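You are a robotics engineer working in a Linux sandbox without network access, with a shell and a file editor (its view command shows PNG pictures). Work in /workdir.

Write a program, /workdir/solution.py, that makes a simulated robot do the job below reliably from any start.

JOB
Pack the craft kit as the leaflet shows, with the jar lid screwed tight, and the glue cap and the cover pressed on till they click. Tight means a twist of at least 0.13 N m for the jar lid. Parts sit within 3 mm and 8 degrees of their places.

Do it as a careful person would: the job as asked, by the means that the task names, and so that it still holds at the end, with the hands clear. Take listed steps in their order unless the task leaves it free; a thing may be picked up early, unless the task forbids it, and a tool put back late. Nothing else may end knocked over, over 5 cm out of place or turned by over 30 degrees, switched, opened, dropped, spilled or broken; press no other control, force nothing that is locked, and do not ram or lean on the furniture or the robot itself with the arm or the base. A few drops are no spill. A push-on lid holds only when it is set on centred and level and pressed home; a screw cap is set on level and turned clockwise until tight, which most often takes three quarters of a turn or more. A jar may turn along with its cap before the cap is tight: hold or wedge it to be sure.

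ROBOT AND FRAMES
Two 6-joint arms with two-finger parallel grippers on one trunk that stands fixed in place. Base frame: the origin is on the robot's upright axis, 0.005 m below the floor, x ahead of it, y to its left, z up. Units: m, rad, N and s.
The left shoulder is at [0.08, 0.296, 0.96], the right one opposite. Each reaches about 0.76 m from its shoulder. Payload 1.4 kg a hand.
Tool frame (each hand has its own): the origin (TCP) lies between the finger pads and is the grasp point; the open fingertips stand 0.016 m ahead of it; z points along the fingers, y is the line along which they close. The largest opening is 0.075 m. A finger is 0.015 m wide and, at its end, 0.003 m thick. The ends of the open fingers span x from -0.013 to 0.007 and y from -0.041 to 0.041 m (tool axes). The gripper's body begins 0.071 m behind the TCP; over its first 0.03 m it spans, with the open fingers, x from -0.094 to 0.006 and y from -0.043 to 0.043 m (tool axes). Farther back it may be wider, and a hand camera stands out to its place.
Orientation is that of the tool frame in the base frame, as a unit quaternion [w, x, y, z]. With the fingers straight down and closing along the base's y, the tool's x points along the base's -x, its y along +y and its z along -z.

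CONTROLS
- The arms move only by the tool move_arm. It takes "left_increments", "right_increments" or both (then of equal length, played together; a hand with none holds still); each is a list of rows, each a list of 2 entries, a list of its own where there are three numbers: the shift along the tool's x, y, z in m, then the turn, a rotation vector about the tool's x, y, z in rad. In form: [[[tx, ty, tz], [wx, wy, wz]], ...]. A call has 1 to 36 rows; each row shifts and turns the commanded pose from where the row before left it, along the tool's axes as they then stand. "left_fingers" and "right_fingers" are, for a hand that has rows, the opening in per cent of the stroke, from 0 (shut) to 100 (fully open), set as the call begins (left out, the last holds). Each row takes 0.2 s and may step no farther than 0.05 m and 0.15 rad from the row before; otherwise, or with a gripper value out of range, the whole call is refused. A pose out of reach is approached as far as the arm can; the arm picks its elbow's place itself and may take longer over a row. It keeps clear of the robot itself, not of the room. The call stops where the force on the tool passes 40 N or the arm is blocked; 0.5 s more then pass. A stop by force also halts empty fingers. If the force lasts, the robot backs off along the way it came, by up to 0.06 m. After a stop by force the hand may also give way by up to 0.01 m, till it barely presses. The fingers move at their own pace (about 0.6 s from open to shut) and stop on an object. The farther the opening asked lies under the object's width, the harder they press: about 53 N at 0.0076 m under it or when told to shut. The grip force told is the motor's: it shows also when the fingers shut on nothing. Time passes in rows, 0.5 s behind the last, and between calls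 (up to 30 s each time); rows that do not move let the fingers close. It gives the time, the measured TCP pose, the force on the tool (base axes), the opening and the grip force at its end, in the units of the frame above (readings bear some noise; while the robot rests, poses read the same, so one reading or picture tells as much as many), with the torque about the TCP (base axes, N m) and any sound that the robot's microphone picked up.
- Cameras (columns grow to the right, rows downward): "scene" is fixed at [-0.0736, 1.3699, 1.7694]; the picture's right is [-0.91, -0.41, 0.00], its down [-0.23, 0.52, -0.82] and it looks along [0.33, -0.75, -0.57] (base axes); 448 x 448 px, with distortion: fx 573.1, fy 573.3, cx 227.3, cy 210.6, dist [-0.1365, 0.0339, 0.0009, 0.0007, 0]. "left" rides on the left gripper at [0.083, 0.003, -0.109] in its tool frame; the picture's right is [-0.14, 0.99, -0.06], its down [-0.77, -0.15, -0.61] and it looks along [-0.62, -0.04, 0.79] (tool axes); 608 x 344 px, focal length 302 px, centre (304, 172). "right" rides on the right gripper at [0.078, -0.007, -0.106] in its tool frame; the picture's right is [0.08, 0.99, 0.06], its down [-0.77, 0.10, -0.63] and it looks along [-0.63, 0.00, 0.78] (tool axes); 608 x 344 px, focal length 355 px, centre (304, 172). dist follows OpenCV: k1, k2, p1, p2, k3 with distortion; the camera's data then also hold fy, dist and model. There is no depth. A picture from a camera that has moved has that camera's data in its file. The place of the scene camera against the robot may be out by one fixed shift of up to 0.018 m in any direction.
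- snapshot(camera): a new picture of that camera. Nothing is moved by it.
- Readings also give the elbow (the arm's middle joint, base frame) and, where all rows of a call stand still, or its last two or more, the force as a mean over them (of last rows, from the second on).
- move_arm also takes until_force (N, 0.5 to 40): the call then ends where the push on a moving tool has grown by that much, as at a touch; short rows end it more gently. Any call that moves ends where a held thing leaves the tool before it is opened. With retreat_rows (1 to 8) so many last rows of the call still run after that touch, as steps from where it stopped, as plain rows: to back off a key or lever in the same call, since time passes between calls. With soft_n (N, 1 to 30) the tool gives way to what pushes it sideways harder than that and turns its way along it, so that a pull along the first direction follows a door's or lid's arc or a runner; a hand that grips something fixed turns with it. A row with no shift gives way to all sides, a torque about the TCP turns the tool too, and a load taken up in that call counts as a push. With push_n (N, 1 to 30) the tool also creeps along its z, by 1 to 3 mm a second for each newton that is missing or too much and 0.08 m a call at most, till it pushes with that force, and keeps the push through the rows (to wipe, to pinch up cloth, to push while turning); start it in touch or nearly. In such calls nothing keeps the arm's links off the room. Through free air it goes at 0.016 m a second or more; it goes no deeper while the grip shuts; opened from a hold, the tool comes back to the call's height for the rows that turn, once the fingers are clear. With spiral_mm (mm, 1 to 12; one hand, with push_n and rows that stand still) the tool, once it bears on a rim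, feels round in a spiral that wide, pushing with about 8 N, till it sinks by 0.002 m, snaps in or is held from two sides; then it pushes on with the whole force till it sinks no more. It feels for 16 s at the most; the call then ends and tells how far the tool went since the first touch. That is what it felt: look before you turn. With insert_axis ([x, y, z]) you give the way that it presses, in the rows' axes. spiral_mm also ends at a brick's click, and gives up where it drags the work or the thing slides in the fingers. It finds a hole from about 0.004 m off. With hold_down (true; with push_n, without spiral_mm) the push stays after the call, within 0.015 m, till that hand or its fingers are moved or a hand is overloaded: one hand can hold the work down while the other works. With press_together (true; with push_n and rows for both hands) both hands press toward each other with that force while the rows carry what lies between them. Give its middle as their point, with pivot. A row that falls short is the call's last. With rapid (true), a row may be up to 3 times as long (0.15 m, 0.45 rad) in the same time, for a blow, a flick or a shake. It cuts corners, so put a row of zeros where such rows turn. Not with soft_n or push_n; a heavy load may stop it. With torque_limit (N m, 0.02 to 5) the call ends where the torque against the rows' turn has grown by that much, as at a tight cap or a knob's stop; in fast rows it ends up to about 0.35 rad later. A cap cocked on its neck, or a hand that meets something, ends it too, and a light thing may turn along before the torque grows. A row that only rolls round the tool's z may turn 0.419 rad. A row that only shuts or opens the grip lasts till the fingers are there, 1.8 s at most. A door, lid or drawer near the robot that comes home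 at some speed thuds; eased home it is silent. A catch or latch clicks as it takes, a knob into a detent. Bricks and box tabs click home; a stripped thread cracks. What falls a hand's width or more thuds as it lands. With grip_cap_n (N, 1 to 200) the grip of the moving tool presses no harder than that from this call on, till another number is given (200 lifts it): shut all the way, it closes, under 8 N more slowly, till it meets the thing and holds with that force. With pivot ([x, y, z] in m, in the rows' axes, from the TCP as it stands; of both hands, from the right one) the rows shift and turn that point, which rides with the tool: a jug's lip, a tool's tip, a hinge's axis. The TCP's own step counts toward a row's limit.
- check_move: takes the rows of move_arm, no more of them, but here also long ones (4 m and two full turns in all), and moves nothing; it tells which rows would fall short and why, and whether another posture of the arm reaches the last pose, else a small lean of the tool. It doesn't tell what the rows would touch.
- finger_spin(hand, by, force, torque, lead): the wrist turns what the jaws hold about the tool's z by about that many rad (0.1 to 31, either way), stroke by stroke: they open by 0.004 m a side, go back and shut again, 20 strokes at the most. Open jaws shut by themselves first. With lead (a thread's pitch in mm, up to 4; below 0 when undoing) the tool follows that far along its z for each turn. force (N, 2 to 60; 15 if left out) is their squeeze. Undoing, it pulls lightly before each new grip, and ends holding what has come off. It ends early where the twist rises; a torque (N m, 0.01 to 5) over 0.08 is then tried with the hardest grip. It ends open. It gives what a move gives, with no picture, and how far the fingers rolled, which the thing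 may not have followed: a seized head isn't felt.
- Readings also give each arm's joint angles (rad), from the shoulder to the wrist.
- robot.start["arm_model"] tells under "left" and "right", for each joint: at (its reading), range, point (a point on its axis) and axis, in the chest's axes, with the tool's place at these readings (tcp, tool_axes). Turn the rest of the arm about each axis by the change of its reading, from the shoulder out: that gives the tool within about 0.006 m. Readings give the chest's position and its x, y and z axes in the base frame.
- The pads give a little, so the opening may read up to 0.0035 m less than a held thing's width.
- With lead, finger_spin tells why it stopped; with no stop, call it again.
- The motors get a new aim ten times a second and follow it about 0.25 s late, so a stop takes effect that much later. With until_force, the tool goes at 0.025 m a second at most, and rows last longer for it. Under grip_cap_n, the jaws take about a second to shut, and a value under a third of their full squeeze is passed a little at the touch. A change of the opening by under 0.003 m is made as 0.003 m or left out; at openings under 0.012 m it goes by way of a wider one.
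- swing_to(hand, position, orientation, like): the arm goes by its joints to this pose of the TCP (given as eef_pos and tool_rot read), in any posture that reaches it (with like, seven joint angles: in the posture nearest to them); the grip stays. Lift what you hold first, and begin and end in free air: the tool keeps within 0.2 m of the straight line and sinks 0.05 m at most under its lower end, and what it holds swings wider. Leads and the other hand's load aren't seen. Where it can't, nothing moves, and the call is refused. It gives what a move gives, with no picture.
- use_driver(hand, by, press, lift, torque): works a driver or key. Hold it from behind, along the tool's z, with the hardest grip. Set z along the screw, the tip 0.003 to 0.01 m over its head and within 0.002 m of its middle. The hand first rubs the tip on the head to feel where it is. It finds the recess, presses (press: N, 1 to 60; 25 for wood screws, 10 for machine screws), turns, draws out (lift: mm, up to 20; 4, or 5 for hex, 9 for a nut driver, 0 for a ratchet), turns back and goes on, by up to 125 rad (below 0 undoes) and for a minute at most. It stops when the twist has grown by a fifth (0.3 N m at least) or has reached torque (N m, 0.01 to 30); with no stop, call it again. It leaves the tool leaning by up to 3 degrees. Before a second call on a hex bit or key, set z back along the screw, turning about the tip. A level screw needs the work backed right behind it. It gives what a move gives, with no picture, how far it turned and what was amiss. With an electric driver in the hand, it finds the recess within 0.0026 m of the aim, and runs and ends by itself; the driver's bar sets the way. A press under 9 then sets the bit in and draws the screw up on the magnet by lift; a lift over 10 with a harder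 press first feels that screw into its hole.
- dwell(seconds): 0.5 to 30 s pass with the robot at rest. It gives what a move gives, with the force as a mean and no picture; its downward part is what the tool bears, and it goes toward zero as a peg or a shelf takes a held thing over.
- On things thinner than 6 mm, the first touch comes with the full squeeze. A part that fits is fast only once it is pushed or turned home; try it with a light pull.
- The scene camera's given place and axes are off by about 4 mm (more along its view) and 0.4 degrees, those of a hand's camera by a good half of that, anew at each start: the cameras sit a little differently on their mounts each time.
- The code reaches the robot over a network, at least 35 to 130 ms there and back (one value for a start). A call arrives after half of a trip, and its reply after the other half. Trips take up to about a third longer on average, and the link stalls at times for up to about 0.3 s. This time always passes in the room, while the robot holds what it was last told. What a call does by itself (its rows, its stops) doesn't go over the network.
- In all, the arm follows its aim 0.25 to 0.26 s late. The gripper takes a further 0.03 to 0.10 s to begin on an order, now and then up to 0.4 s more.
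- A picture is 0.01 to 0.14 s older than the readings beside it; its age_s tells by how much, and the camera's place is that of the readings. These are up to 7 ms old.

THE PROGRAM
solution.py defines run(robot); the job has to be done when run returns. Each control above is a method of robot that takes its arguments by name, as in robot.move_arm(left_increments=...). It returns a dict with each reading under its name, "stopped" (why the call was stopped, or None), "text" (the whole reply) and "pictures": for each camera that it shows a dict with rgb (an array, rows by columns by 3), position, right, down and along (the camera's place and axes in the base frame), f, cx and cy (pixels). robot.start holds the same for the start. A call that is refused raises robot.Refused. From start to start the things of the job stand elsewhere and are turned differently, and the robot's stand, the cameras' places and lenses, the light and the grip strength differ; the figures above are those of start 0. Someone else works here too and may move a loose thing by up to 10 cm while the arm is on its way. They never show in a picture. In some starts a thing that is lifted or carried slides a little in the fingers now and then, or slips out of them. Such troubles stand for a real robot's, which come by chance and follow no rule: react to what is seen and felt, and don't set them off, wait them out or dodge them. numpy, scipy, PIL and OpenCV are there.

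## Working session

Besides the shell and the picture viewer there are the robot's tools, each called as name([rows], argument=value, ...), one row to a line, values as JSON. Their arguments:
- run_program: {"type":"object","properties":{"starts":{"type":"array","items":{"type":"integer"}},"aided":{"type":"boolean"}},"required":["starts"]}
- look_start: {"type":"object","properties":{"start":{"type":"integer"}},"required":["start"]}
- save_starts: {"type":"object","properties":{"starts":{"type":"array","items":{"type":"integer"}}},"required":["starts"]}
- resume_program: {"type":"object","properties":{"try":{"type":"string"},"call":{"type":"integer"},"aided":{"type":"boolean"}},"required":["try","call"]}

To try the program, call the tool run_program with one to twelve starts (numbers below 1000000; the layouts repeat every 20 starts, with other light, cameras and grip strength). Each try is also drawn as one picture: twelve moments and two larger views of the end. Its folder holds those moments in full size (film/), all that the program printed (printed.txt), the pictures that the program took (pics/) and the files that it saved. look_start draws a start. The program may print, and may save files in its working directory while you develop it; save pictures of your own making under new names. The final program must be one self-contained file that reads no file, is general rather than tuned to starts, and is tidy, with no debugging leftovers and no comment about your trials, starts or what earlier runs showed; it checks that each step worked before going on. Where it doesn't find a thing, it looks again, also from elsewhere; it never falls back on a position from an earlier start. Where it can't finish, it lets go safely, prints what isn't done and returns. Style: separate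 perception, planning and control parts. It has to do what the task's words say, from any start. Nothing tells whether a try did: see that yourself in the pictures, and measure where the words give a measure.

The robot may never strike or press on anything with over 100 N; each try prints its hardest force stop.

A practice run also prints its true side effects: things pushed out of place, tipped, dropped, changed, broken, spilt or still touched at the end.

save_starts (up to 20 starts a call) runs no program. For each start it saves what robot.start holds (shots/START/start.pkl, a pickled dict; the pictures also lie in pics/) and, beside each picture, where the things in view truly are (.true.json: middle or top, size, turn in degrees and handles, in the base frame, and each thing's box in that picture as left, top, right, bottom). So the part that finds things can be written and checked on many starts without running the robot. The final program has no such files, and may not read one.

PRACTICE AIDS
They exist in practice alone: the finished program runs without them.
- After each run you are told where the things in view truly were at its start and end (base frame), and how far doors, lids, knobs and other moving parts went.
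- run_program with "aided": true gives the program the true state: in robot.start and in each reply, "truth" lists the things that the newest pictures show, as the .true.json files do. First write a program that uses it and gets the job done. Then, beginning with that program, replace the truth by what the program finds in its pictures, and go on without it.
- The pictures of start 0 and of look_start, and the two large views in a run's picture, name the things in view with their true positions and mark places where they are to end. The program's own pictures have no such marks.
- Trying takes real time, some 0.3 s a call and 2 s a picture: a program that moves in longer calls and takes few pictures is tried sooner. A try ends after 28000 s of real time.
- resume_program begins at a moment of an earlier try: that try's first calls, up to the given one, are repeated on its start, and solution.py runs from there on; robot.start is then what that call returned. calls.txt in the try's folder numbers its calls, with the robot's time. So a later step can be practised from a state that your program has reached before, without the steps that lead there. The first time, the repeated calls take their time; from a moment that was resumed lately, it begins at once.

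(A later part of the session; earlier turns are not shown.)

```bash
cd /workdir; cat src/s0_common.py src/s1_shapes.py src/s1b_kit.py
```

```text
"""Packs the craft kit: parts into the base, cap and lid on, cover on."""
import collections
import functools
import itertools
import re
from typing import NamedTuple

import cv2
import numpy as np
from scipy.spatial import ConvexHull

# ======================================================================================
# Geometry
# ======================================================================================

MM = 0.001
UP = np.array([0.0, 0.0, 1.0])
HANDS = ("left", "right")
FULL_OPENING = 0.075
TIP = 0.016


def rot(vector):
    return cv2.Rodrigues(np.array(vector, float))[0]


def rotvec(matrix):
    sine = np.array([matrix[2, 1] - matrix[1, 2], matrix[0, 2] - matrix[2, 0], matrix[1, 0] - matrix[0, 1]]) / 2
    return unit(sine) * np.arctan2(norm(sine), (np.trace(matrix[:3, :3]) - 1) / 2)


def frame(origin=(0, 0, 0), axes=np.eye(3)):
    pose = np.eye(4)
    pose[:3, :3], pose[:3, 3] = axes, origin
    return pose


def upright(x, y, z, yaw=0.0):
    return frame((x, y, z), rot(UP * yaw))


def inverse(pose):
    return frame(-pose[:3, 3] @ pose[:3, :3], pose[:3, :3].T)


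def apply(pose, points):
    return np.asarray(points) @ pose[:3, :3].T + pose[:3, 3]


def shifted(pose, shift):
    return frame(pose[:3, 3] + shift, pose[:3, :3])


def nudged(pose, twist):
    """The pose after a shift and a turn about its own origin, both in outer axes."""
    return frame(pose[:3, 3] + twist[:3], rot(twist[3:]) @ pose[:3, :3])


def twist_between(start, end):
    return np.r_[end[:3, 3] - start[:3, 3], rotvec(end[:3, :3] @ start[:3, :3].T)]


def yaw_of(pose):
    return np.arctan2(pose[1, 0], pose[0, 0])


def level(pose):
    return upright(*pose[:3, 3], yaw_of(pose))


def tilt_of(pose):
    return np.arccos(np.clip(pose[2, 2], -1, 1))


def wrap(angle, period=2 * np.pi):
    return (angle + period / 2) % period - period / 2


def norm(vectors):
    return np.linalg.norm(vectors, axis=-1)


def unit(vectors):
    return vectors / (norm(vectors)[..., None] + 1e-12)


def outline_distance(x, y, length, width, radius):
    """Signed distance to a rectangle with round corners that lies about the origin."""
    a, b = np.abs(x) - length / 2 + radius, np.abs(y) - width / 2 + radius
    return np.hypot(np.maximum(a, 0), np.maximum(b, 0)) + np.minimum(np.maximum(a, b), 0) - radius


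def tool_reading(readings, hand):
    w, *vector = readings[hand + "_tool_rot"]
    vector = np.array(vector)
    return frame(readings[hand + "_eef_pos"], rot(unit(vector) * 2 * np.arctan2(norm(vector), w)))


# ======================================================================================
# Arm kinematics. Joints: yaw, shoulder, elbow, wrist pitch, wrist side, roll.
# ======================================================================================

INWARD = {"left": -1, "right": 1}
ROOT = {hand: np.array([0.06, -0.3 * INWARD[hand], 0.96]) for hand in HANDS}
SHOULDER, UPPER_ARM, FOREARM, WRIST, HAND, TCP_OFFSET, ELBOW_ZERO = 0.02, 0.264, 0.2522, 0.0739, 0.1664, 0.044, 0.24
JOINT_LIMITS = np.array([[-1.6, -1.2, 0.12, -1.52, -1.45, -2.03], [1.6, 2.0, 2.7, 1.52, 1.45, 2.03]])
JOINT_STIFFNESS = np.array([250, 380, 300, 25, 20, 9])


def turns(axis, angles):
    """Rotation matrices about the x, y or z axis (0, 1, 2) for an array of angles."""
    i, j = (axis + 1) % 3, (axis + 2) % 3
    result = np.zeros(np.shape(angles) + (3, 3))
    result[..., axis, axis] = 1
    result[..., i, i] = result[..., j, j] = np.cos(angles)
    result[..., j, i], result[..., i, j] = np.sin(angles), -np.sin(angles)
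    return result


def frames(origins, axes):
    poses = np.zeros(axes.shape[:-2] + (4, 4))
    poses[..., :3, :3], poses[..., :3, 3], poses[..., 3, 3] = axes, origins, 1
    return poses


def forward(hand, joints):
    """Tool poses, and the places of shoulder, elbow and both wrist joints, for an array of postures."""
    yaw, shoulder, elbow, pitch, side, roll = np.moveaxis(joints, -1, 0)
    heading, pitch = turns(2, yaw), shoulder + elbow + ELBOW_ZERO + pitch
    chain = [ROOT[hand] + SHOULDER * heading[..., 0]]
    for length, angle in ((UPPER_ARM, shoulder), (FOREARM, shoulder + elbow), (WRIST, pitch)):
        chain.append(chain[-1] + length * (heading @ turns(1, angle))[..., 2])
    axes = heading @ turns(1, pitch) @ turns(0, -side) @ turns(2, roll)
    return frames(chain[-1] + axes @ [TCP_OFFSET, 0, HAND], axes), np.stack(chain, -2)


def limited(joints, least_elbow=JOINT_LIMITS[0, 2]):
    """The nearest postures within the joints' limits; an arm that is too straight draws back along its length."""
    bend = np.maximum(least_elbow - joints[..., 2:3], 0)
    return np.clip(joints + bend * [0, -0.5, 1, -0.5, 0, 0], *JOINT_LIMITS)


def give(hand, joints):
    """How far each joint's aim has to lie beyond its reading for the tool to press straight down with 1 N."""
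    heights = forward(hand, joints[..., None, :] + 1e-4 * np.eye(7, 6))[0][..., 2, 3]
    return (heights[..., 6:] - heights[..., :6]) / 1e-4 / JOINT_STIFFNESS


def backward(hand, poses):
    """Postures for an array of tool poses; out of reach the elbow comes out straight."""
    wrist = poses[..., :3, 3] - poses[..., :3, :3] @ [TCP_OFFSET, 0, HAND] - ROOT[hand]
    yaw = np.arctan2(wrist[..., 1], wrist[..., 0])
    axes = turns(2, -yaw) @ poses[..., :3, :3]
    side = np.arcsin(np.clip(axes[..., 1, 2], -1, 1))
    pitch = np.arctan2(axes[..., 0, 2], axes[..., 2, 2]) % (2 * np.pi)
    out, up = norm(wrist[..., :2]) - SHOULDER - WRIST * np.sin(pitch), wrist[..., 2] - WRIST * np.cos(pitch)
    elbow = np.arccos(np.clip((out**2 + up**2 - UPPER_ARM**2 - FOREARM**2) / (2 * UPPER_ARM * FOREARM), -1, 1))
    shoulder = np.arctan2(out, up) - np.arctan2(FOREARM * np.sin(elbow), UPPER_ARM + FOREARM * np.cos(elbow))
    rest = turns(0, side) @ turns(1, -pitch) @ axes
    roll = np.arctan2(rest[..., 1, 0], rest[..., 0, 0])
    return np.stack([yaw, shoulder, elbow, pitch - shoulder - elbow - ELBOW_ZERO, side, roll], -1)


# ======================================================================================
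# The kit (nominal sizes in mm; one common scale is measured at run time)
# ======================================================================================


# How the colour changes toward the inside of an edge (r, g, b), and whether it is a thin line rather than a step.
ANY, DARKER, LIGHTER, DARK_LINE = (0, 0, 0, 0), (-0.6, -0.6, -0.5, 0), (0.6, 0.6, 0.5, 0), (-0.6, -0.6, -0.5, 1)
REDDER, LESS_RED, GOLDEN, TEAL_LINE = (1, -1, -0.5, 0), (-1, 1, 0.5, 0), (0.5, 0, -2, 0), (-2, 1.2, 0.5, 1)


class Shape:
    """Edges of a rigid thing, with a height map that tells which of them it hides itself.

    An outline is (length, width, corner radius). Each row of marks is a point, a tangent and a contrast.
    """

    def __init__(self, outline, height, step=1.5):
        self.outline, self.height, self.step, self.cell = np.array(outline, float), height, step, step / 6
        self.marks, self.cones = np.zeros((0, 10)), []
        self.grid = np.meshgrid(*(np.arange(-s / 2 - 2, s / 2 + 2, self.cell) for s in outline[:2]),
                                indexing="ij", sparse=True)
        self.heights = np.full((self.grid[0].size, self.grid[1].size), -1e3, np.float32)
        self.rim = self._outline(*outline, min(outline[1] / 5, 12))[0]
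        self.hull = np.vstack([self.rim, self.rim + UP * height])

    @staticmethod
    def _outline(length, width, radius, step):
        points, tangents = [], []
        for side, (a, b) in enumerate([(length / 2, width / 2), (width / 2, length / 2)] * 2):
            y = (_spread(2 * (b - radius), step) - 0.5) * 2 * (b - radius)
            t = _spread(radius * np.pi / 2, step) * np.pi / 2
            arc = np.c_[a + radius * (np.cos(t) - 1), b + radius * (np.sin(t) - 1), 0 * t]
            turn = rot(UP * side * np.pi / 2).T
            points += [np.c_[a + 0 * y, y, 0 * y] @ turn, arc @ turn]
            tangents += [np.c_[0 * y, 1 + 0 * y, 0 * y] @ turn, np.c_[-np.sin(t), np.cos(t), 0 * t] @ turn]
        return np.vstack(points), np.vstack(tangents)

    def _distance(self, outline, at):
        return outline_distance(self.grid[0] - at[0], self.grid[1] - at[1], *outline)

    def lines(self, *corners):
        for a, b in itertools.pairwise(np.array(corners, float)):
            self.marks = np.vstack([self.marks, _line(a, b, _spread(norm(b - a), self.step), ANY)])
        return self

    def loops(self, outline, *levels, at=(0, 0), contrast=ANY):
        points, tangents = self._outline(*outline, self.step)
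        for z in levels:
            self.marks = np.vstack([self.marks, np.c_[points + [*at, z], tangents, [contrast] * len(points)]])
        return self

    def block(self, outline, low, high):
        self.heights[(self._distance(outline, (0, 0)) < -self.cell) & (self.heights < high)] = high
        if not outline[2]:
            for x, y in itertools.product((-outline[0] / 2, outline[0] / 2), (-outline[1] / 2, outline[1] / 2)):
                self.lines((x, y, low), (x, y, high))
        return self.loops(outline, low, high)

    def cone(self, r_low, low, r_high, high, at=(0, 0), contrast=ANY, opaque=True):
        self.cones.append((np.array(at, float), r_low, low, r_high, high, contrast))
        depth = -self._distance(disc(r_low), at) - self.cell
        top = low + (high - low) * np.minimum(depth / max(r_low - r_high, 1e-6), 1)
        self.heights = np.where((depth > 0) & opaque, np.maximum(top, self.heights), self.heights)
        return self

    def pocket(self, outline, floor, rim, at=(0, 0)):
        distance = self._distance(outline, at)
        self.heights = np.where(distance < self.cell, floor - 1, np.minimum(self.heights, rim + distance / 2))
        return self.loops(outline, floor, rim, at=at)

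    def edges(self, eye):
        """Marks of the edges and silhouettes that show from this eye point."""
        marks = [self.marks]
        for at, r_low, low, r_high, high, contrast in self.cones:
            away = eye[:2] - at
            cosine = (r_low + (r_high - r_low) * (eye[2] - low) / (high - low)) / (norm(away) + 1e-9)
            for side in (-1, 1) if abs(cosine) < 0.95 else ():
                out = rot(UP * side * np.arccos(cosine))[:2, :2] @ unit(away)
                a, b = (np.r_[at + r_low * out, low], np.r_[at + r_high * out, high])[::side]
                marks.append(_line(a, b, _spread(norm(np.cross(b - a, unit(eye - a))), self.step), contrast))
        marks = np.vstack(marks)
        return marks[self.shows(marks[:, :3], eye)]

    def shows(self, points, eye):
        steps = np.r_[0.7, 1.4, np.arange(2, 14), np.arange(14, 60, 3)]
        rays = points[:, None] + unit(eye - points)[:, None] * steps[:, None]
        i, j = (np.clip((rays[..., k] - self.grid[k].flat[0]) / self.cell + 0.5, 0, self.heights.shape[k] - 1)
                for k in (0, 1))
        return ((rays[..., 2] > self.heights[i.astype(int), j.astype(int)]) | (rays[..., 2] < 0)).all(1)


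class Group:
    """Shapes that stand together and hide each other. A member is (shape, place, stride); stride 0 only hides."""

    def __init__(self, members):
        self.members = members

    def edges(self, eye):
        marks = np.vstack([shape.edges(eye - at)[::stride] + np.r_[at, np.zeros(7)]
                           for shape, at, stride in self.members if stride])
        return marks[self.shows(marks[:, :3], eye)]

    def shows(self, points, eye):
        shows = np.ones(len(points), bool)
        for shape, at, _ in self.members:
            near = shows & (outline_distance(*(points[:, :2] - at[:2]).T, *shape.outline) < 2 * shape.height)
            shows[near] = shape.shows(points[near] - at, eye - at)
        return shows


def _spread(length, step):
    count = round(length / step)
    return (np.arange(count) + 0.5) / max(count, 1)


def _line(a, b, places, contrast):
    return np.r_[a, unit(b - a), contrast] + places[:, None] * np.r_[b - a, np.zeros(7)]


def disc(radius):
    return 2 * radius, 2 * radius, radius


def ring(radius, z, arc=None):
    """Points round the axis; with arc, only that many rad to each side of the x axis."""
    angles = np.linspace(-arc, arc, 4) if arc else np.arange(8) * np.pi / 4
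    return np.c_[radius * np.cos(angles), radius * np.sin(angles), z + 0 * angles]


def spots(xs, ys, z):
    return np.array([(x, y, z) for x in xs for y in ys], float)


class Hold(NamedTuple):
    """A place to grip: the fingertips' height, the width, the direction across it (None: any), a handicap."""

    height: float
    width: float
    across: float | None = 0.0
    at: tuple = (0, 0)
    handicap: float = 0.0
    room: float = 16


class Part:
    """A kind of thing in the kit.

    period: the turn after which it looks the same (0 if round). seat: its place in the base.
    patches: (colour, points) that tell it from the others; a round part's x axis faces the camera.
    squeeze: the grip force for it. entry: how far over its seat it begins to engage.
    """

    def __init__(self, name, shape, period, seat, holds, patches, squeeze=25, entry=7):
        self.name, self.shape, self.period, self.holds, self.patches = name, shape, period, holds, patches
        self.seat, self.squeeze, self.entry = np.array(seat, float), squeeze, entry


def turned_like(part, pose, model):
    """Of the poses in which the part looks the same, the one nearest to the model."""
    turn = yaw_of(inverse(pose) @ model)
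    return pose @ upright(0, 0, 0, turn - wrap(turn, part.period) if part.period else turn)


def chalk(colour, x):
    shape = Shape((15, 66, 0), 15).block((15, 65.9, 0), 0.65, 14.6)
    for y in (-12.3, 12.3):
        shape.lines((-7.55, y, 1), (-7.55, y, 15.1), (7.55, y, 15.1), (7.55, y, 1))
    return Part(colour + " chalk", shape, np.pi, (x, -26, 10),
                [Hold(8.3, 15), Hold(8.3, 66, np.pi / 2, handicap=0.6), Hold(7.5, 15, at=(0, 20), handicap=2)],
                [("black", ring(4, 15)), (colour, spots((-3, 3), (18, 28), 15)),
                 (colour, spots((-3, 3), (-18, -28), 15)), ("not black", ring(24, 7))])


CHALKS = [chalk(colour, -92 + 33 * i) for i, colour in enumerate(("orange", "yellow", "grey", "pink"))]
STAMP = Part("stamp",
             Shape((30, 30, 0), 27).block((29.9, 29.9, 0), 4.4, 26.7)
             .loops(disc(5.66), 27.5, contrast=DARKER).loops(disc(10.13), 27.5, contrast=DARK_LINE),
             np.pi / 2, (45, -40, 10), [Hold(10.5, 30)],
             [("ink", ring(1.5, 27)), ("wood", ring(12, 27))])
SPOOL = Part("spool",
             Shape(disc(17), 42).cone(16.1, 4, 16.1, 38, contrast=REDDER).cone(17, 38, 17, 41.6)
             .loops(disc(17), 0.1, 41.8).loops(disc(16.1), 4.2, contrast=REDDER)
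             .loops(disc(17), 37.9, contrast=LESS_RED).loops(disc(5), 41.6, contrast=DARKER),
             0, (40, 41, 17), [Hold(16, 34)],
             [("yarn", ring(16, 22, 0.8)), ("pale wood", ring(11, 42)), ("not black", ring(16, 22, 0.8))], entry=24)
ROLL = Part("sticker roll",
            Shape(disc(21), 20).cone(20.9, 0, 20.9, 19.9).loops(disc(20.9), 0.1, 19.9).pocket(disc(12.3), 1, 19.4),
            0, (84, -1, 17), [Hold(4.5, 42)],
            [("white", ring(16.5, 20)), ("shade", ring(4, 20))], entry=12)
BOTTLE = Part("glue bottle",
              Shape(disc(13), 60).cone(13.1, 0, 13.1, 39).cone(13.1, 39, 11, 43.6)
              .cone(5.6, 45, 5.6, 50).cone(5.6, 50, 2.1, 60).loops(disc(13.1), 1)
              .loops(disc(13.1), 10.7, contrast=DARKER).loops(disc(13.1), 15.6, contrast=LIGHTER)
              .loops(disc(11), 43.6).loops(disc(5.6), 44.8).loops(disc(2.1), 60),
              0, (-85, 40, 10), [Hold(17, 26), Hold(31, 26, handicap=4)],
              [("blue", ring(13, 13, 0.8)), ("label", ring(13, 37, 0.8)), ("white", ring(8, 45))], squeeze=18)
JAR = Part("glitter jar",
           Shape(disc(18), 43).cone(17.9, 0, 17.9, 32, opaque=False).cone(16.8, 2, 16.8, 30, contrast=GOLDEN)
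           .loops(disc(17.8), 0).loops(disc(16.8), 1.9, 30, contrast=GOLDEN).loops(disc(15.4), 42.3),
           0, (-22, 40, 10), [Hold(14, 36), Hold(24, 36, handicap=4)],
           [("glitter", ring(11, 30.6)), ("dim glitter", ring(16.8, 16, 0.8)), ("clear", ring(-15.4, 38, 0.6))])
CAP = Part("glue cap",
           Shape(disc(8.8), 20).cone(8.5, 0, 6.9, 20).loops(disc(8.5), 0.1).loops(disc(6.9), 20),
           0, (-85, 40, 54.6), [Hold(5, 17)],
           [("red", ring(3, 20)), ("red", ring(8, 10, 0.5)),
            ("not red", np.vstack([spots([0], (-16, 16), 10), (-15, 0, 20), (15, 0, 0)]))], entry=16)
LID = Part("jar lid",
           Shape(disc(18.5), 11).cone(18.4, 0, 18.4, 10.7).loops(disc(18.4), 0.8).loops(disc(18.2), 10.7),
           0, (-22, 40, 45), [Hold(2.5, 37)],
           [("black", ring(13, 11)), ("not black", ring(29, 5))], entry=8.5)
HANDLE = Shape((70, 16, 0), 101.5).block((68.6, 15.3, 0), 81, 99.6)
HANDLE_HULL = np.vstack([spots((-35, 35), (-8, 8), z) for z in (81, 100)])
COVER = Part("cover",
             Shape((234.6, 144.3, 10), 101.5, 2.5).block((68.6, 15.3, 0), 81, 99.6)
             .loops((231.9, 141.7, 9), 1.3, contrast=TEAL_LINE),
             np.pi, (0, 0, 4.5),
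             [Hold(85, 16, np.pi / 2), Hold(85, 70, handicap=0.7), Hold(85, 16, np.pi / 2, (-16, 0), 4)],
             [("teal", ring(4, 99)), ("teal", spots((-29, -15, 15, 29), [0], 99)),
              ("not teal", spots((-50, 0, 50), (-30, 30), 92))], squeeze=45, entry=12.5)
CARRIER = {CAP: BOTTLE, LID: JAR}
FASTENED = [CAP, LID, COVER]
PARTS = CHALKS + [STAMP, SPOOL, ROLL, BOTTLE, JAR] + FASTENED


def base_shape():
    shape = Shape((240, 150, 12.5), 41, 3).block((240, 150, 12.5), 0, 4.5).block((226.4, 136.2, 6.5), 4.5, 17)
    for part in CHALKS + [STAMP, BOTTLE, JAR]:
        shape.pocket(part.shape.outline + [1.6, 1.6, 0 if part.period else 0.8], 10, 15.8, part.seat[:2])
    for part in CHALKS:
        shape.loops((12.2, 56.4, 0), 10, at=part.seat[:2])
    for part, radius, top in ((SPOOL, 3.8, 40), (ROLL, 11.3, 28.2)):
        shape.cone(radius, 17, radius, top, part.seat[:2]).loops(disc(radius), 17, top, at=part.seat[:2])
    return shape


BASE = Part("base", base_shape(), 2 * np.pi, (0, 0, 0),
            [Hold(20, 22.6, None, (84, -1))] + [Hold(11.5, 16.4, 0, (x, -26), 0.2, 13) for x in (-9.5, -75.5)], [], 45)
BY_THE_ROLL = Hold(21.5, 42, None, (84, -1))  # for the base, once the roll covers its hub
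FINGERTIP = [(-26.8, 0, -10), (-6.6, 0, 16), (5.3, 0, 16), (5.3, 2.7, 16), (5.3, 7.8, -12)]

# Colours as (middle, spread) of the tones that View.tones gives.
TABLE_TONE = (0.07, -0.18, 5.0)
PALETTE = {
    "teal": ((-0.75, 0.12, -0.33), (0.19, 0.16, 0.35)), "black": ((-0.03, 0.14, -1.1), (0.08, 0.13, 0.23)),
    "orange": ((0.55, -0.3, -0.26), (0.11, 0.19, 0.25)), "yellow": ((0.08, -0.78, -0.13), (0.09, 0.22, 0.25)),
    "grey": ((-0.08, 0.22, -0.2), (0.05, 0.08, 0.2)), "pink": ((0.5, 0.45, -0.11), (0.13, 0.13, 0.22)),
    "ink": ((0.02, 0.0, -1.0), (0.12, 0.18, 0.24)), "wood": ((0.11, -0.15, -0.12), (0.06, 0.1, 0.18)),
    "yarn": ((0.65, -0.17, -0.56), (0.12, 0.23, 0.35)), "pale wood": ((0.11, -0.11, -0.03), (0.06, 0.1, 0.2)),
    "white": ((-0.06, 0.14, 0.18), (0.04, 0.07, 0.18)), "shade": ((-0.04, 0.08, -1.05), (0.08, 0.13, 0.38)),
    "blue": ((-0.1, 0.3, -0.85), (0.15, 0.2, 0.33)), "label": ((-0.02, 0.05, -0.02), (0.05, 0.09, 0.27)),
    "red": ((0.83, -0.06, -0.77), (0.18, 0.32, 0.4)), "clear": ((-0.03, 0.1, 0.09), (0.04, 0.06, 0.17)),
    "glitter": ((0.04, -0.1, -0.09), (0.045, 0.085, 0.17)), "dim glitter": ((0.05, -0.07, -0.39), (0.045, 0.09, 0.25)),
}
```

```bash
cd /workdir; sed -n 1,98p src/s2_track.py; cat src/s3_calib.py; cat dev/build.py
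```

```text
# ======================================================================================
# Perception
# ======================================================================================


class View:
    """A picture of a hand camera, with the arm's readings at that moment."""

    FINGER = [(6, 0, 16), (-6, 0, 16), (6, 2, 16), (7, 9, -14), (8, 28, -55), (8, 28, -70), (-72, 0, -62)]
    PALM = list(itertools.product((8, -94), (-66, 66), (-62, -90)))

    def __init__(self, picture, readings, hand):
        reading = tool_reading(readings, hand)
        self.hand, self.joints, self.opening = hand, backward(hand, reading), readings[hand + "_opening"]
        self.focal, self.centre = picture["f"], np.array([picture["cx"], picture["cy"]]) - 0.5
        u, _, v = np.linalg.svd(np.array([picture["right"], picture["down"], picture["along"]]).T)
        self.given_mount = inverse(reading) @ frame(picture["position"], u @ v)
        self.image = cv2.GaussianBlur(np.asarray(picture["rgb"], np.float32), (0, 0), 0.6)
        self.place(reading, self.given_mount)

    def place(self, tool, mount):
        """Sets where the tool and the camera truly are, and masks the gripper out."""
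        self.tool, self.camera = tool, tool @ mount
        self.free = np.ones(self.image.shape[:2], np.uint8)
        finger = np.array(self.FINGER) * MM + [0, self.opening / 2, 0]
        for side in (-1, 1):
            self.blank(self.free, apply(tool, finger[[0, 1, 2, 3, 6]] * [1, side, 1]), 4)
            self.blank(self.free, apply(tool, finger[[1, 3, 4, 5, 6]] * [1, side, 1]), 5)
        self.blank(self.free, apply(tool, np.array(self.PALM) * MM), 12)

    def pixels(self, points):
        local = (points - self.camera[:3, 3]) @ self.camera[:3, :3]
        return local[..., :2] * (self.focal / np.maximum(local[..., 2:], 0.002)) + self.centre

    def blank(self, mask, points, margin):
        polygon = cv2.convexHull(np.clip(self.pixels(points), -2e4, 2e4).round().astype(np.int32))
        cv2.fillConvexPoly(mask, polygon, 0)
        cv2.polylines(mask, [polygon], True, 0, 2 * margin)

    def mask_without(self, hulls):
        mask = self.free.copy()
        for hull in hulls:
            self.blank(mask, hull, 3)
        return mask

    def within(self, pixels, mask):
        height, width = mask.shape
        x, y = pixels[..., 0] + 0.5, pixels[..., 1] + 0.5
        inside = (x > 4) & (x < width - 4) & (y > 4) & (y < height - 4)
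        return inside & (mask[(y * inside).astype(int), (x * inside).astype(int)] > 0)

    def edge_pixels(self, points, tangents):
        pixels = self.pixels(points)
        along = unit(self.pixels(points + 1e-4 * tangents) - pixels)
        return pixels, along[..., ::-1] * [1, -1]

    def nearest_edges(self, pixels, normals, contrasts, spread):
        """For each pixel: the offset of the likeliest edge along its normal, and a weight."""
        reach = max(2.5, np.ceil(2.5 * spread)) + 3
        offsets = np.arange(-reach, reach + 0.1, 0.5)
        line = pixels[:, None] + offsets[:, None] * normals[:, None]
        own = sum(sample(self.image, line + k * normals[:, None, ::-1] * [1, -1]) for k in (-0.7, 0.7)) / 2
        profile, count = own.copy(), np.ones(len(own))
        for k in (-2, -1, 1, 2):
            alike = (norm(np.roll(pixels, k, 0) - pixels) < 9) & ((np.roll(normals, k, 0) * normals).sum(1) > 0.8)
            profile[alike] += np.roll(own, k, 0)[alike]
            count += alike
        profile /= count[:, None, None]
        tinted = np.einsum("npc,nc->np", profile, contrasts[:, :3])
        slope = np.select([contrasts[:, 3:] > 0, contrasts.any(1, keepdims=True)],
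                          [tinted[:, 6:-6] - np.maximum(tinted[:, :-12], tinted[:, 12:]),
                           tinted[:, 7:-5] - tinted[:, 5:-7]], norm(profile[:, 7:-5] - profile[:, 5:-7]))
        before, here, after, offsets = slope[:, :-2], np.maximum(slope[:, 1:-1], 0), slope[:, 2:], offsets[7:-7]
        score = here / (here + 5) * np.exp(-0.5 * (offsets / spread) ** 2) * ((here >= before) & (here > after))
        best = np.arange(len(pixels)), score.argmax(1)
        curve = np.minimum(before[best] - 2 * here[best] + after[best], -1e-6)
        return offsets[best[1]] + np.clip(0.25 * (before[best] - after[best]) / curve, -0.5, 0.5), score[best]

    def edge_field(self):
        """Edge strength and direction per pixel, as a vector of the doubled angle."""
        gx, gy = cv2.Sobel(self.image, -1, 1, 0) / 8, cv2.Sobel(self.image, -1, 0, 1) / 8
        xx, xy, yy = (np.einsum("ijc,ijc->ij", a, b) for a, b in ((gx, gx), (gx, gy), (gy, gy)))
        return cv2.GaussianBlur(np.dstack([xx - yy, 2 * xy]) * (self.free / (xx + yy + 16))[..., None], (0, 0), 1.5)

    def tones(self):
        """Per pixel: log red over green, log blue over green and log brightness, less those of the table."""
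        logs = np.log(self.image + 8)
        tones = np.dstack([logs[..., 0] - logs[..., 1], logs[..., 2] - logs[..., 1], np.log(self.image.mean(2) + 8)])
        table = tones[(self.free > 0) & (np.abs(tones - TABLE_TONE) < [0.16, 0.28, 0.55]).all(2)][::7]
        return tones - np.median(np.vstack([table, [TABLE_TONE] * 300]), 0).astype(np.float32)

    def likeness(self, colour, pixels):
        """From 0 to 1: how well the pixels match a colour of the palette, or with "not", fail to."""
        middle, spread = PALETTE[colour.removeprefix("not ")]
        match = 1 / (1 + (np.square((sample(self.tones, pixels) - middle) / spread).sum(-1) / 7) ** 3)
        return 1 - match if colour.startswith("not ") else match
class Calibration:
    """Kalman filter over the arms' errors, the kit's scale and the base's pose, fed with sightings of the base."""

    ARM = {"left": slice(0, 12), "right": slice(12, 24)}  # joint offsets, sag per lever, camera turn
    TRUNK, BASE, SCALE = slice(24, 30), slice(30, 34), 34
    CHEST = frame((0, 0, 0.96))
    PLAY = np.diag(np.square([0.001, 0.0012, 0.001, 0.003, 0.003, 0.003]))

    def __init__(self):
        arm = [0] * 6 + [0.01, 0.01, 0.05] + [0] * 3
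        arm_spread = [0.012] * 3 + [0.04, 0.03, 0.03] + [0.015, 0.015, 0.05] + [0.003] * 3
        self.state = np.array(2 * arm + [0, 0, 0, 0, -0.01, 0] + [0.5, 0, 0.74, 0] + [0.97])
        self.covariance = np.diag(np.square(2 * arm_spread + [0.01, 0.004, 0.003, 0.006, 0.01, 0.003] +
                                            [1, 1, 0.015, 3] + [0.03]))
        self.mounts = {}

    @property
    def base(self):
        return upright(*self.state[self.BASE])

    @property
    def table(self):
        return self.state[self.BASE][2]

    @property
    def size(self):
        """Metres per nominal millimetre of the kit."""
        return self.state[self.SCALE] * MM

    def _trunk(self, state):
        return nudged(self.CHEST, state[self.TRUNK]) @ inverse(self.CHEST)

    def _joint_errors(self, hand, joints, state):
        arm = state[self.ARM[hand]]
        tool, chain = forward(hand, joints)
        middle = tool[..., :3, 3] + tool[..., :3, :3] @ [-0.03, 0, -0.12]
        levers = ((middle[..., None, :] - chain[..., :3, :]) * turns(2, joints[..., 0])[..., None, :, 0]).sum(-1)
        return arm[:6] + (levers * arm[6:9]) @ np.eye(6)[1:4]

    def tool_at(self, hand, joints, state=None):
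        """Where the tool truly is at these joint readings."""
        state = self.state if state is None else state
        return self._trunk(state) @ forward(hand, joints + self._joint_errors(hand, joints, state))[0]

    def joints_for(self, hand, poses):
        """The joint readings at which the tool truly is at these poses."""
        joints = backward(hand, inverse(self._trunk(self.state)) @ poses)
        readings = joints - self._joint_errors(hand, joints - self.state[self.ARM[hand]][:6], self.state)
        readings[..., 2] *= joints[..., 2] > 0
        return readings

    def _rig(self, view, state):
        mount = frame(axes=rot(state[self.ARM[view.hand]][9:])) @ self.mounts.get(view.hand, view.given_mount)
        return self.tool_at(view.hand, view.joints, state), mount

    def place(self, view):
        view.place(*self._rig(view, self.state))
        return view

    def see_fingers(self, view):
        """Measures where the camera sits against the open fingertips; returns whether they were made out."""
        fingers = Shape(disc(1), 0, 1.0)
        for side in (-1, 1):
            fingers.lines(*((np.array(FINGERTIP) + [0, view.opening / 2 / MM, 0]) * [1, side, 1]))
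        view.place(np.eye(4), view.given_mount)
        view.free[:] = 1
        fit = Fit(view, fingers, MM, np.eye(4), [0.003] * 3 + [1e-5] * 3, search=18)
        self.mounts[view.hand] = inverse(fit.pose if fit.quality > 0.55 else np.eye(4)) @ view.given_mount
        return fit.quality > 0.55

    def loosen_base(self, spread, pose=None):
        """Allows for the base having moved by about this much, to the pose if one is given."""
        index = self.BASE.start + np.array([0, 1, 3])
        if pose is not None:
            self.state[index] = pose[0, 3], pose[1, 3], yaw_of(pose)
        self.covariance[index, index] += np.square([spread, spread, 8 * spread])

    def see_base(self, view, fit, gate=60):
        """Takes a sighting in, unless it is at odds with what is known."""
        seen = inverse(view.camera) @ fit.pose

        def miss(state):
            tool, mount = self._rig(view, state)
            scaled = frame(seen[:3, 3] * state[self.SCALE] * MM / fit.size, seen[:3, :3])
            return twist_between(upright(*state[self.BASE]), tool @ mount @ scaled)

        lever = np.eye(6)
        lever[:3, 3:] = np.cross(np.eye(3), fit.pose[:3, 3] - view.camera[:3, 3]).T
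        noise, state = fit.covariance + lever @ self.PLAY @ lever.T, self.state
        for _ in range(2):
            here = miss(state)
            slope = np.array([miss(state + step) - here for step in 1e-4 * np.eye(len(state))]).T / 1e-4
            surprise = -here - slope @ (self.state - state)
            weight = np.linalg.inv(slope @ self.covariance @ slope.T + noise)
            gain = self.covariance @ slope.T @ weight
            state = self.state + gain @ surprise
        if surprise @ weight @ surprise > gate:
            return False
        covariance = self.covariance - gain @ slope @ self.covariance
        self.state, self.covariance = state, (covariance + covariance.T) / 2
        return True


import glob,sys
s=''.join(open(f).read() for f in sorted(glob.glob('/workdir/src/s*.py')))
if len(sys.argv)<2 or sys.argv[1]!='final':
    for f in ['hooks']+sys.argv[1:]: s+=f"\nexec(compile(open('/workdir/dev/{f}.py').read(),'{f}','exec'))\n"
open('/workdir/solution.py','w').write(s)
```

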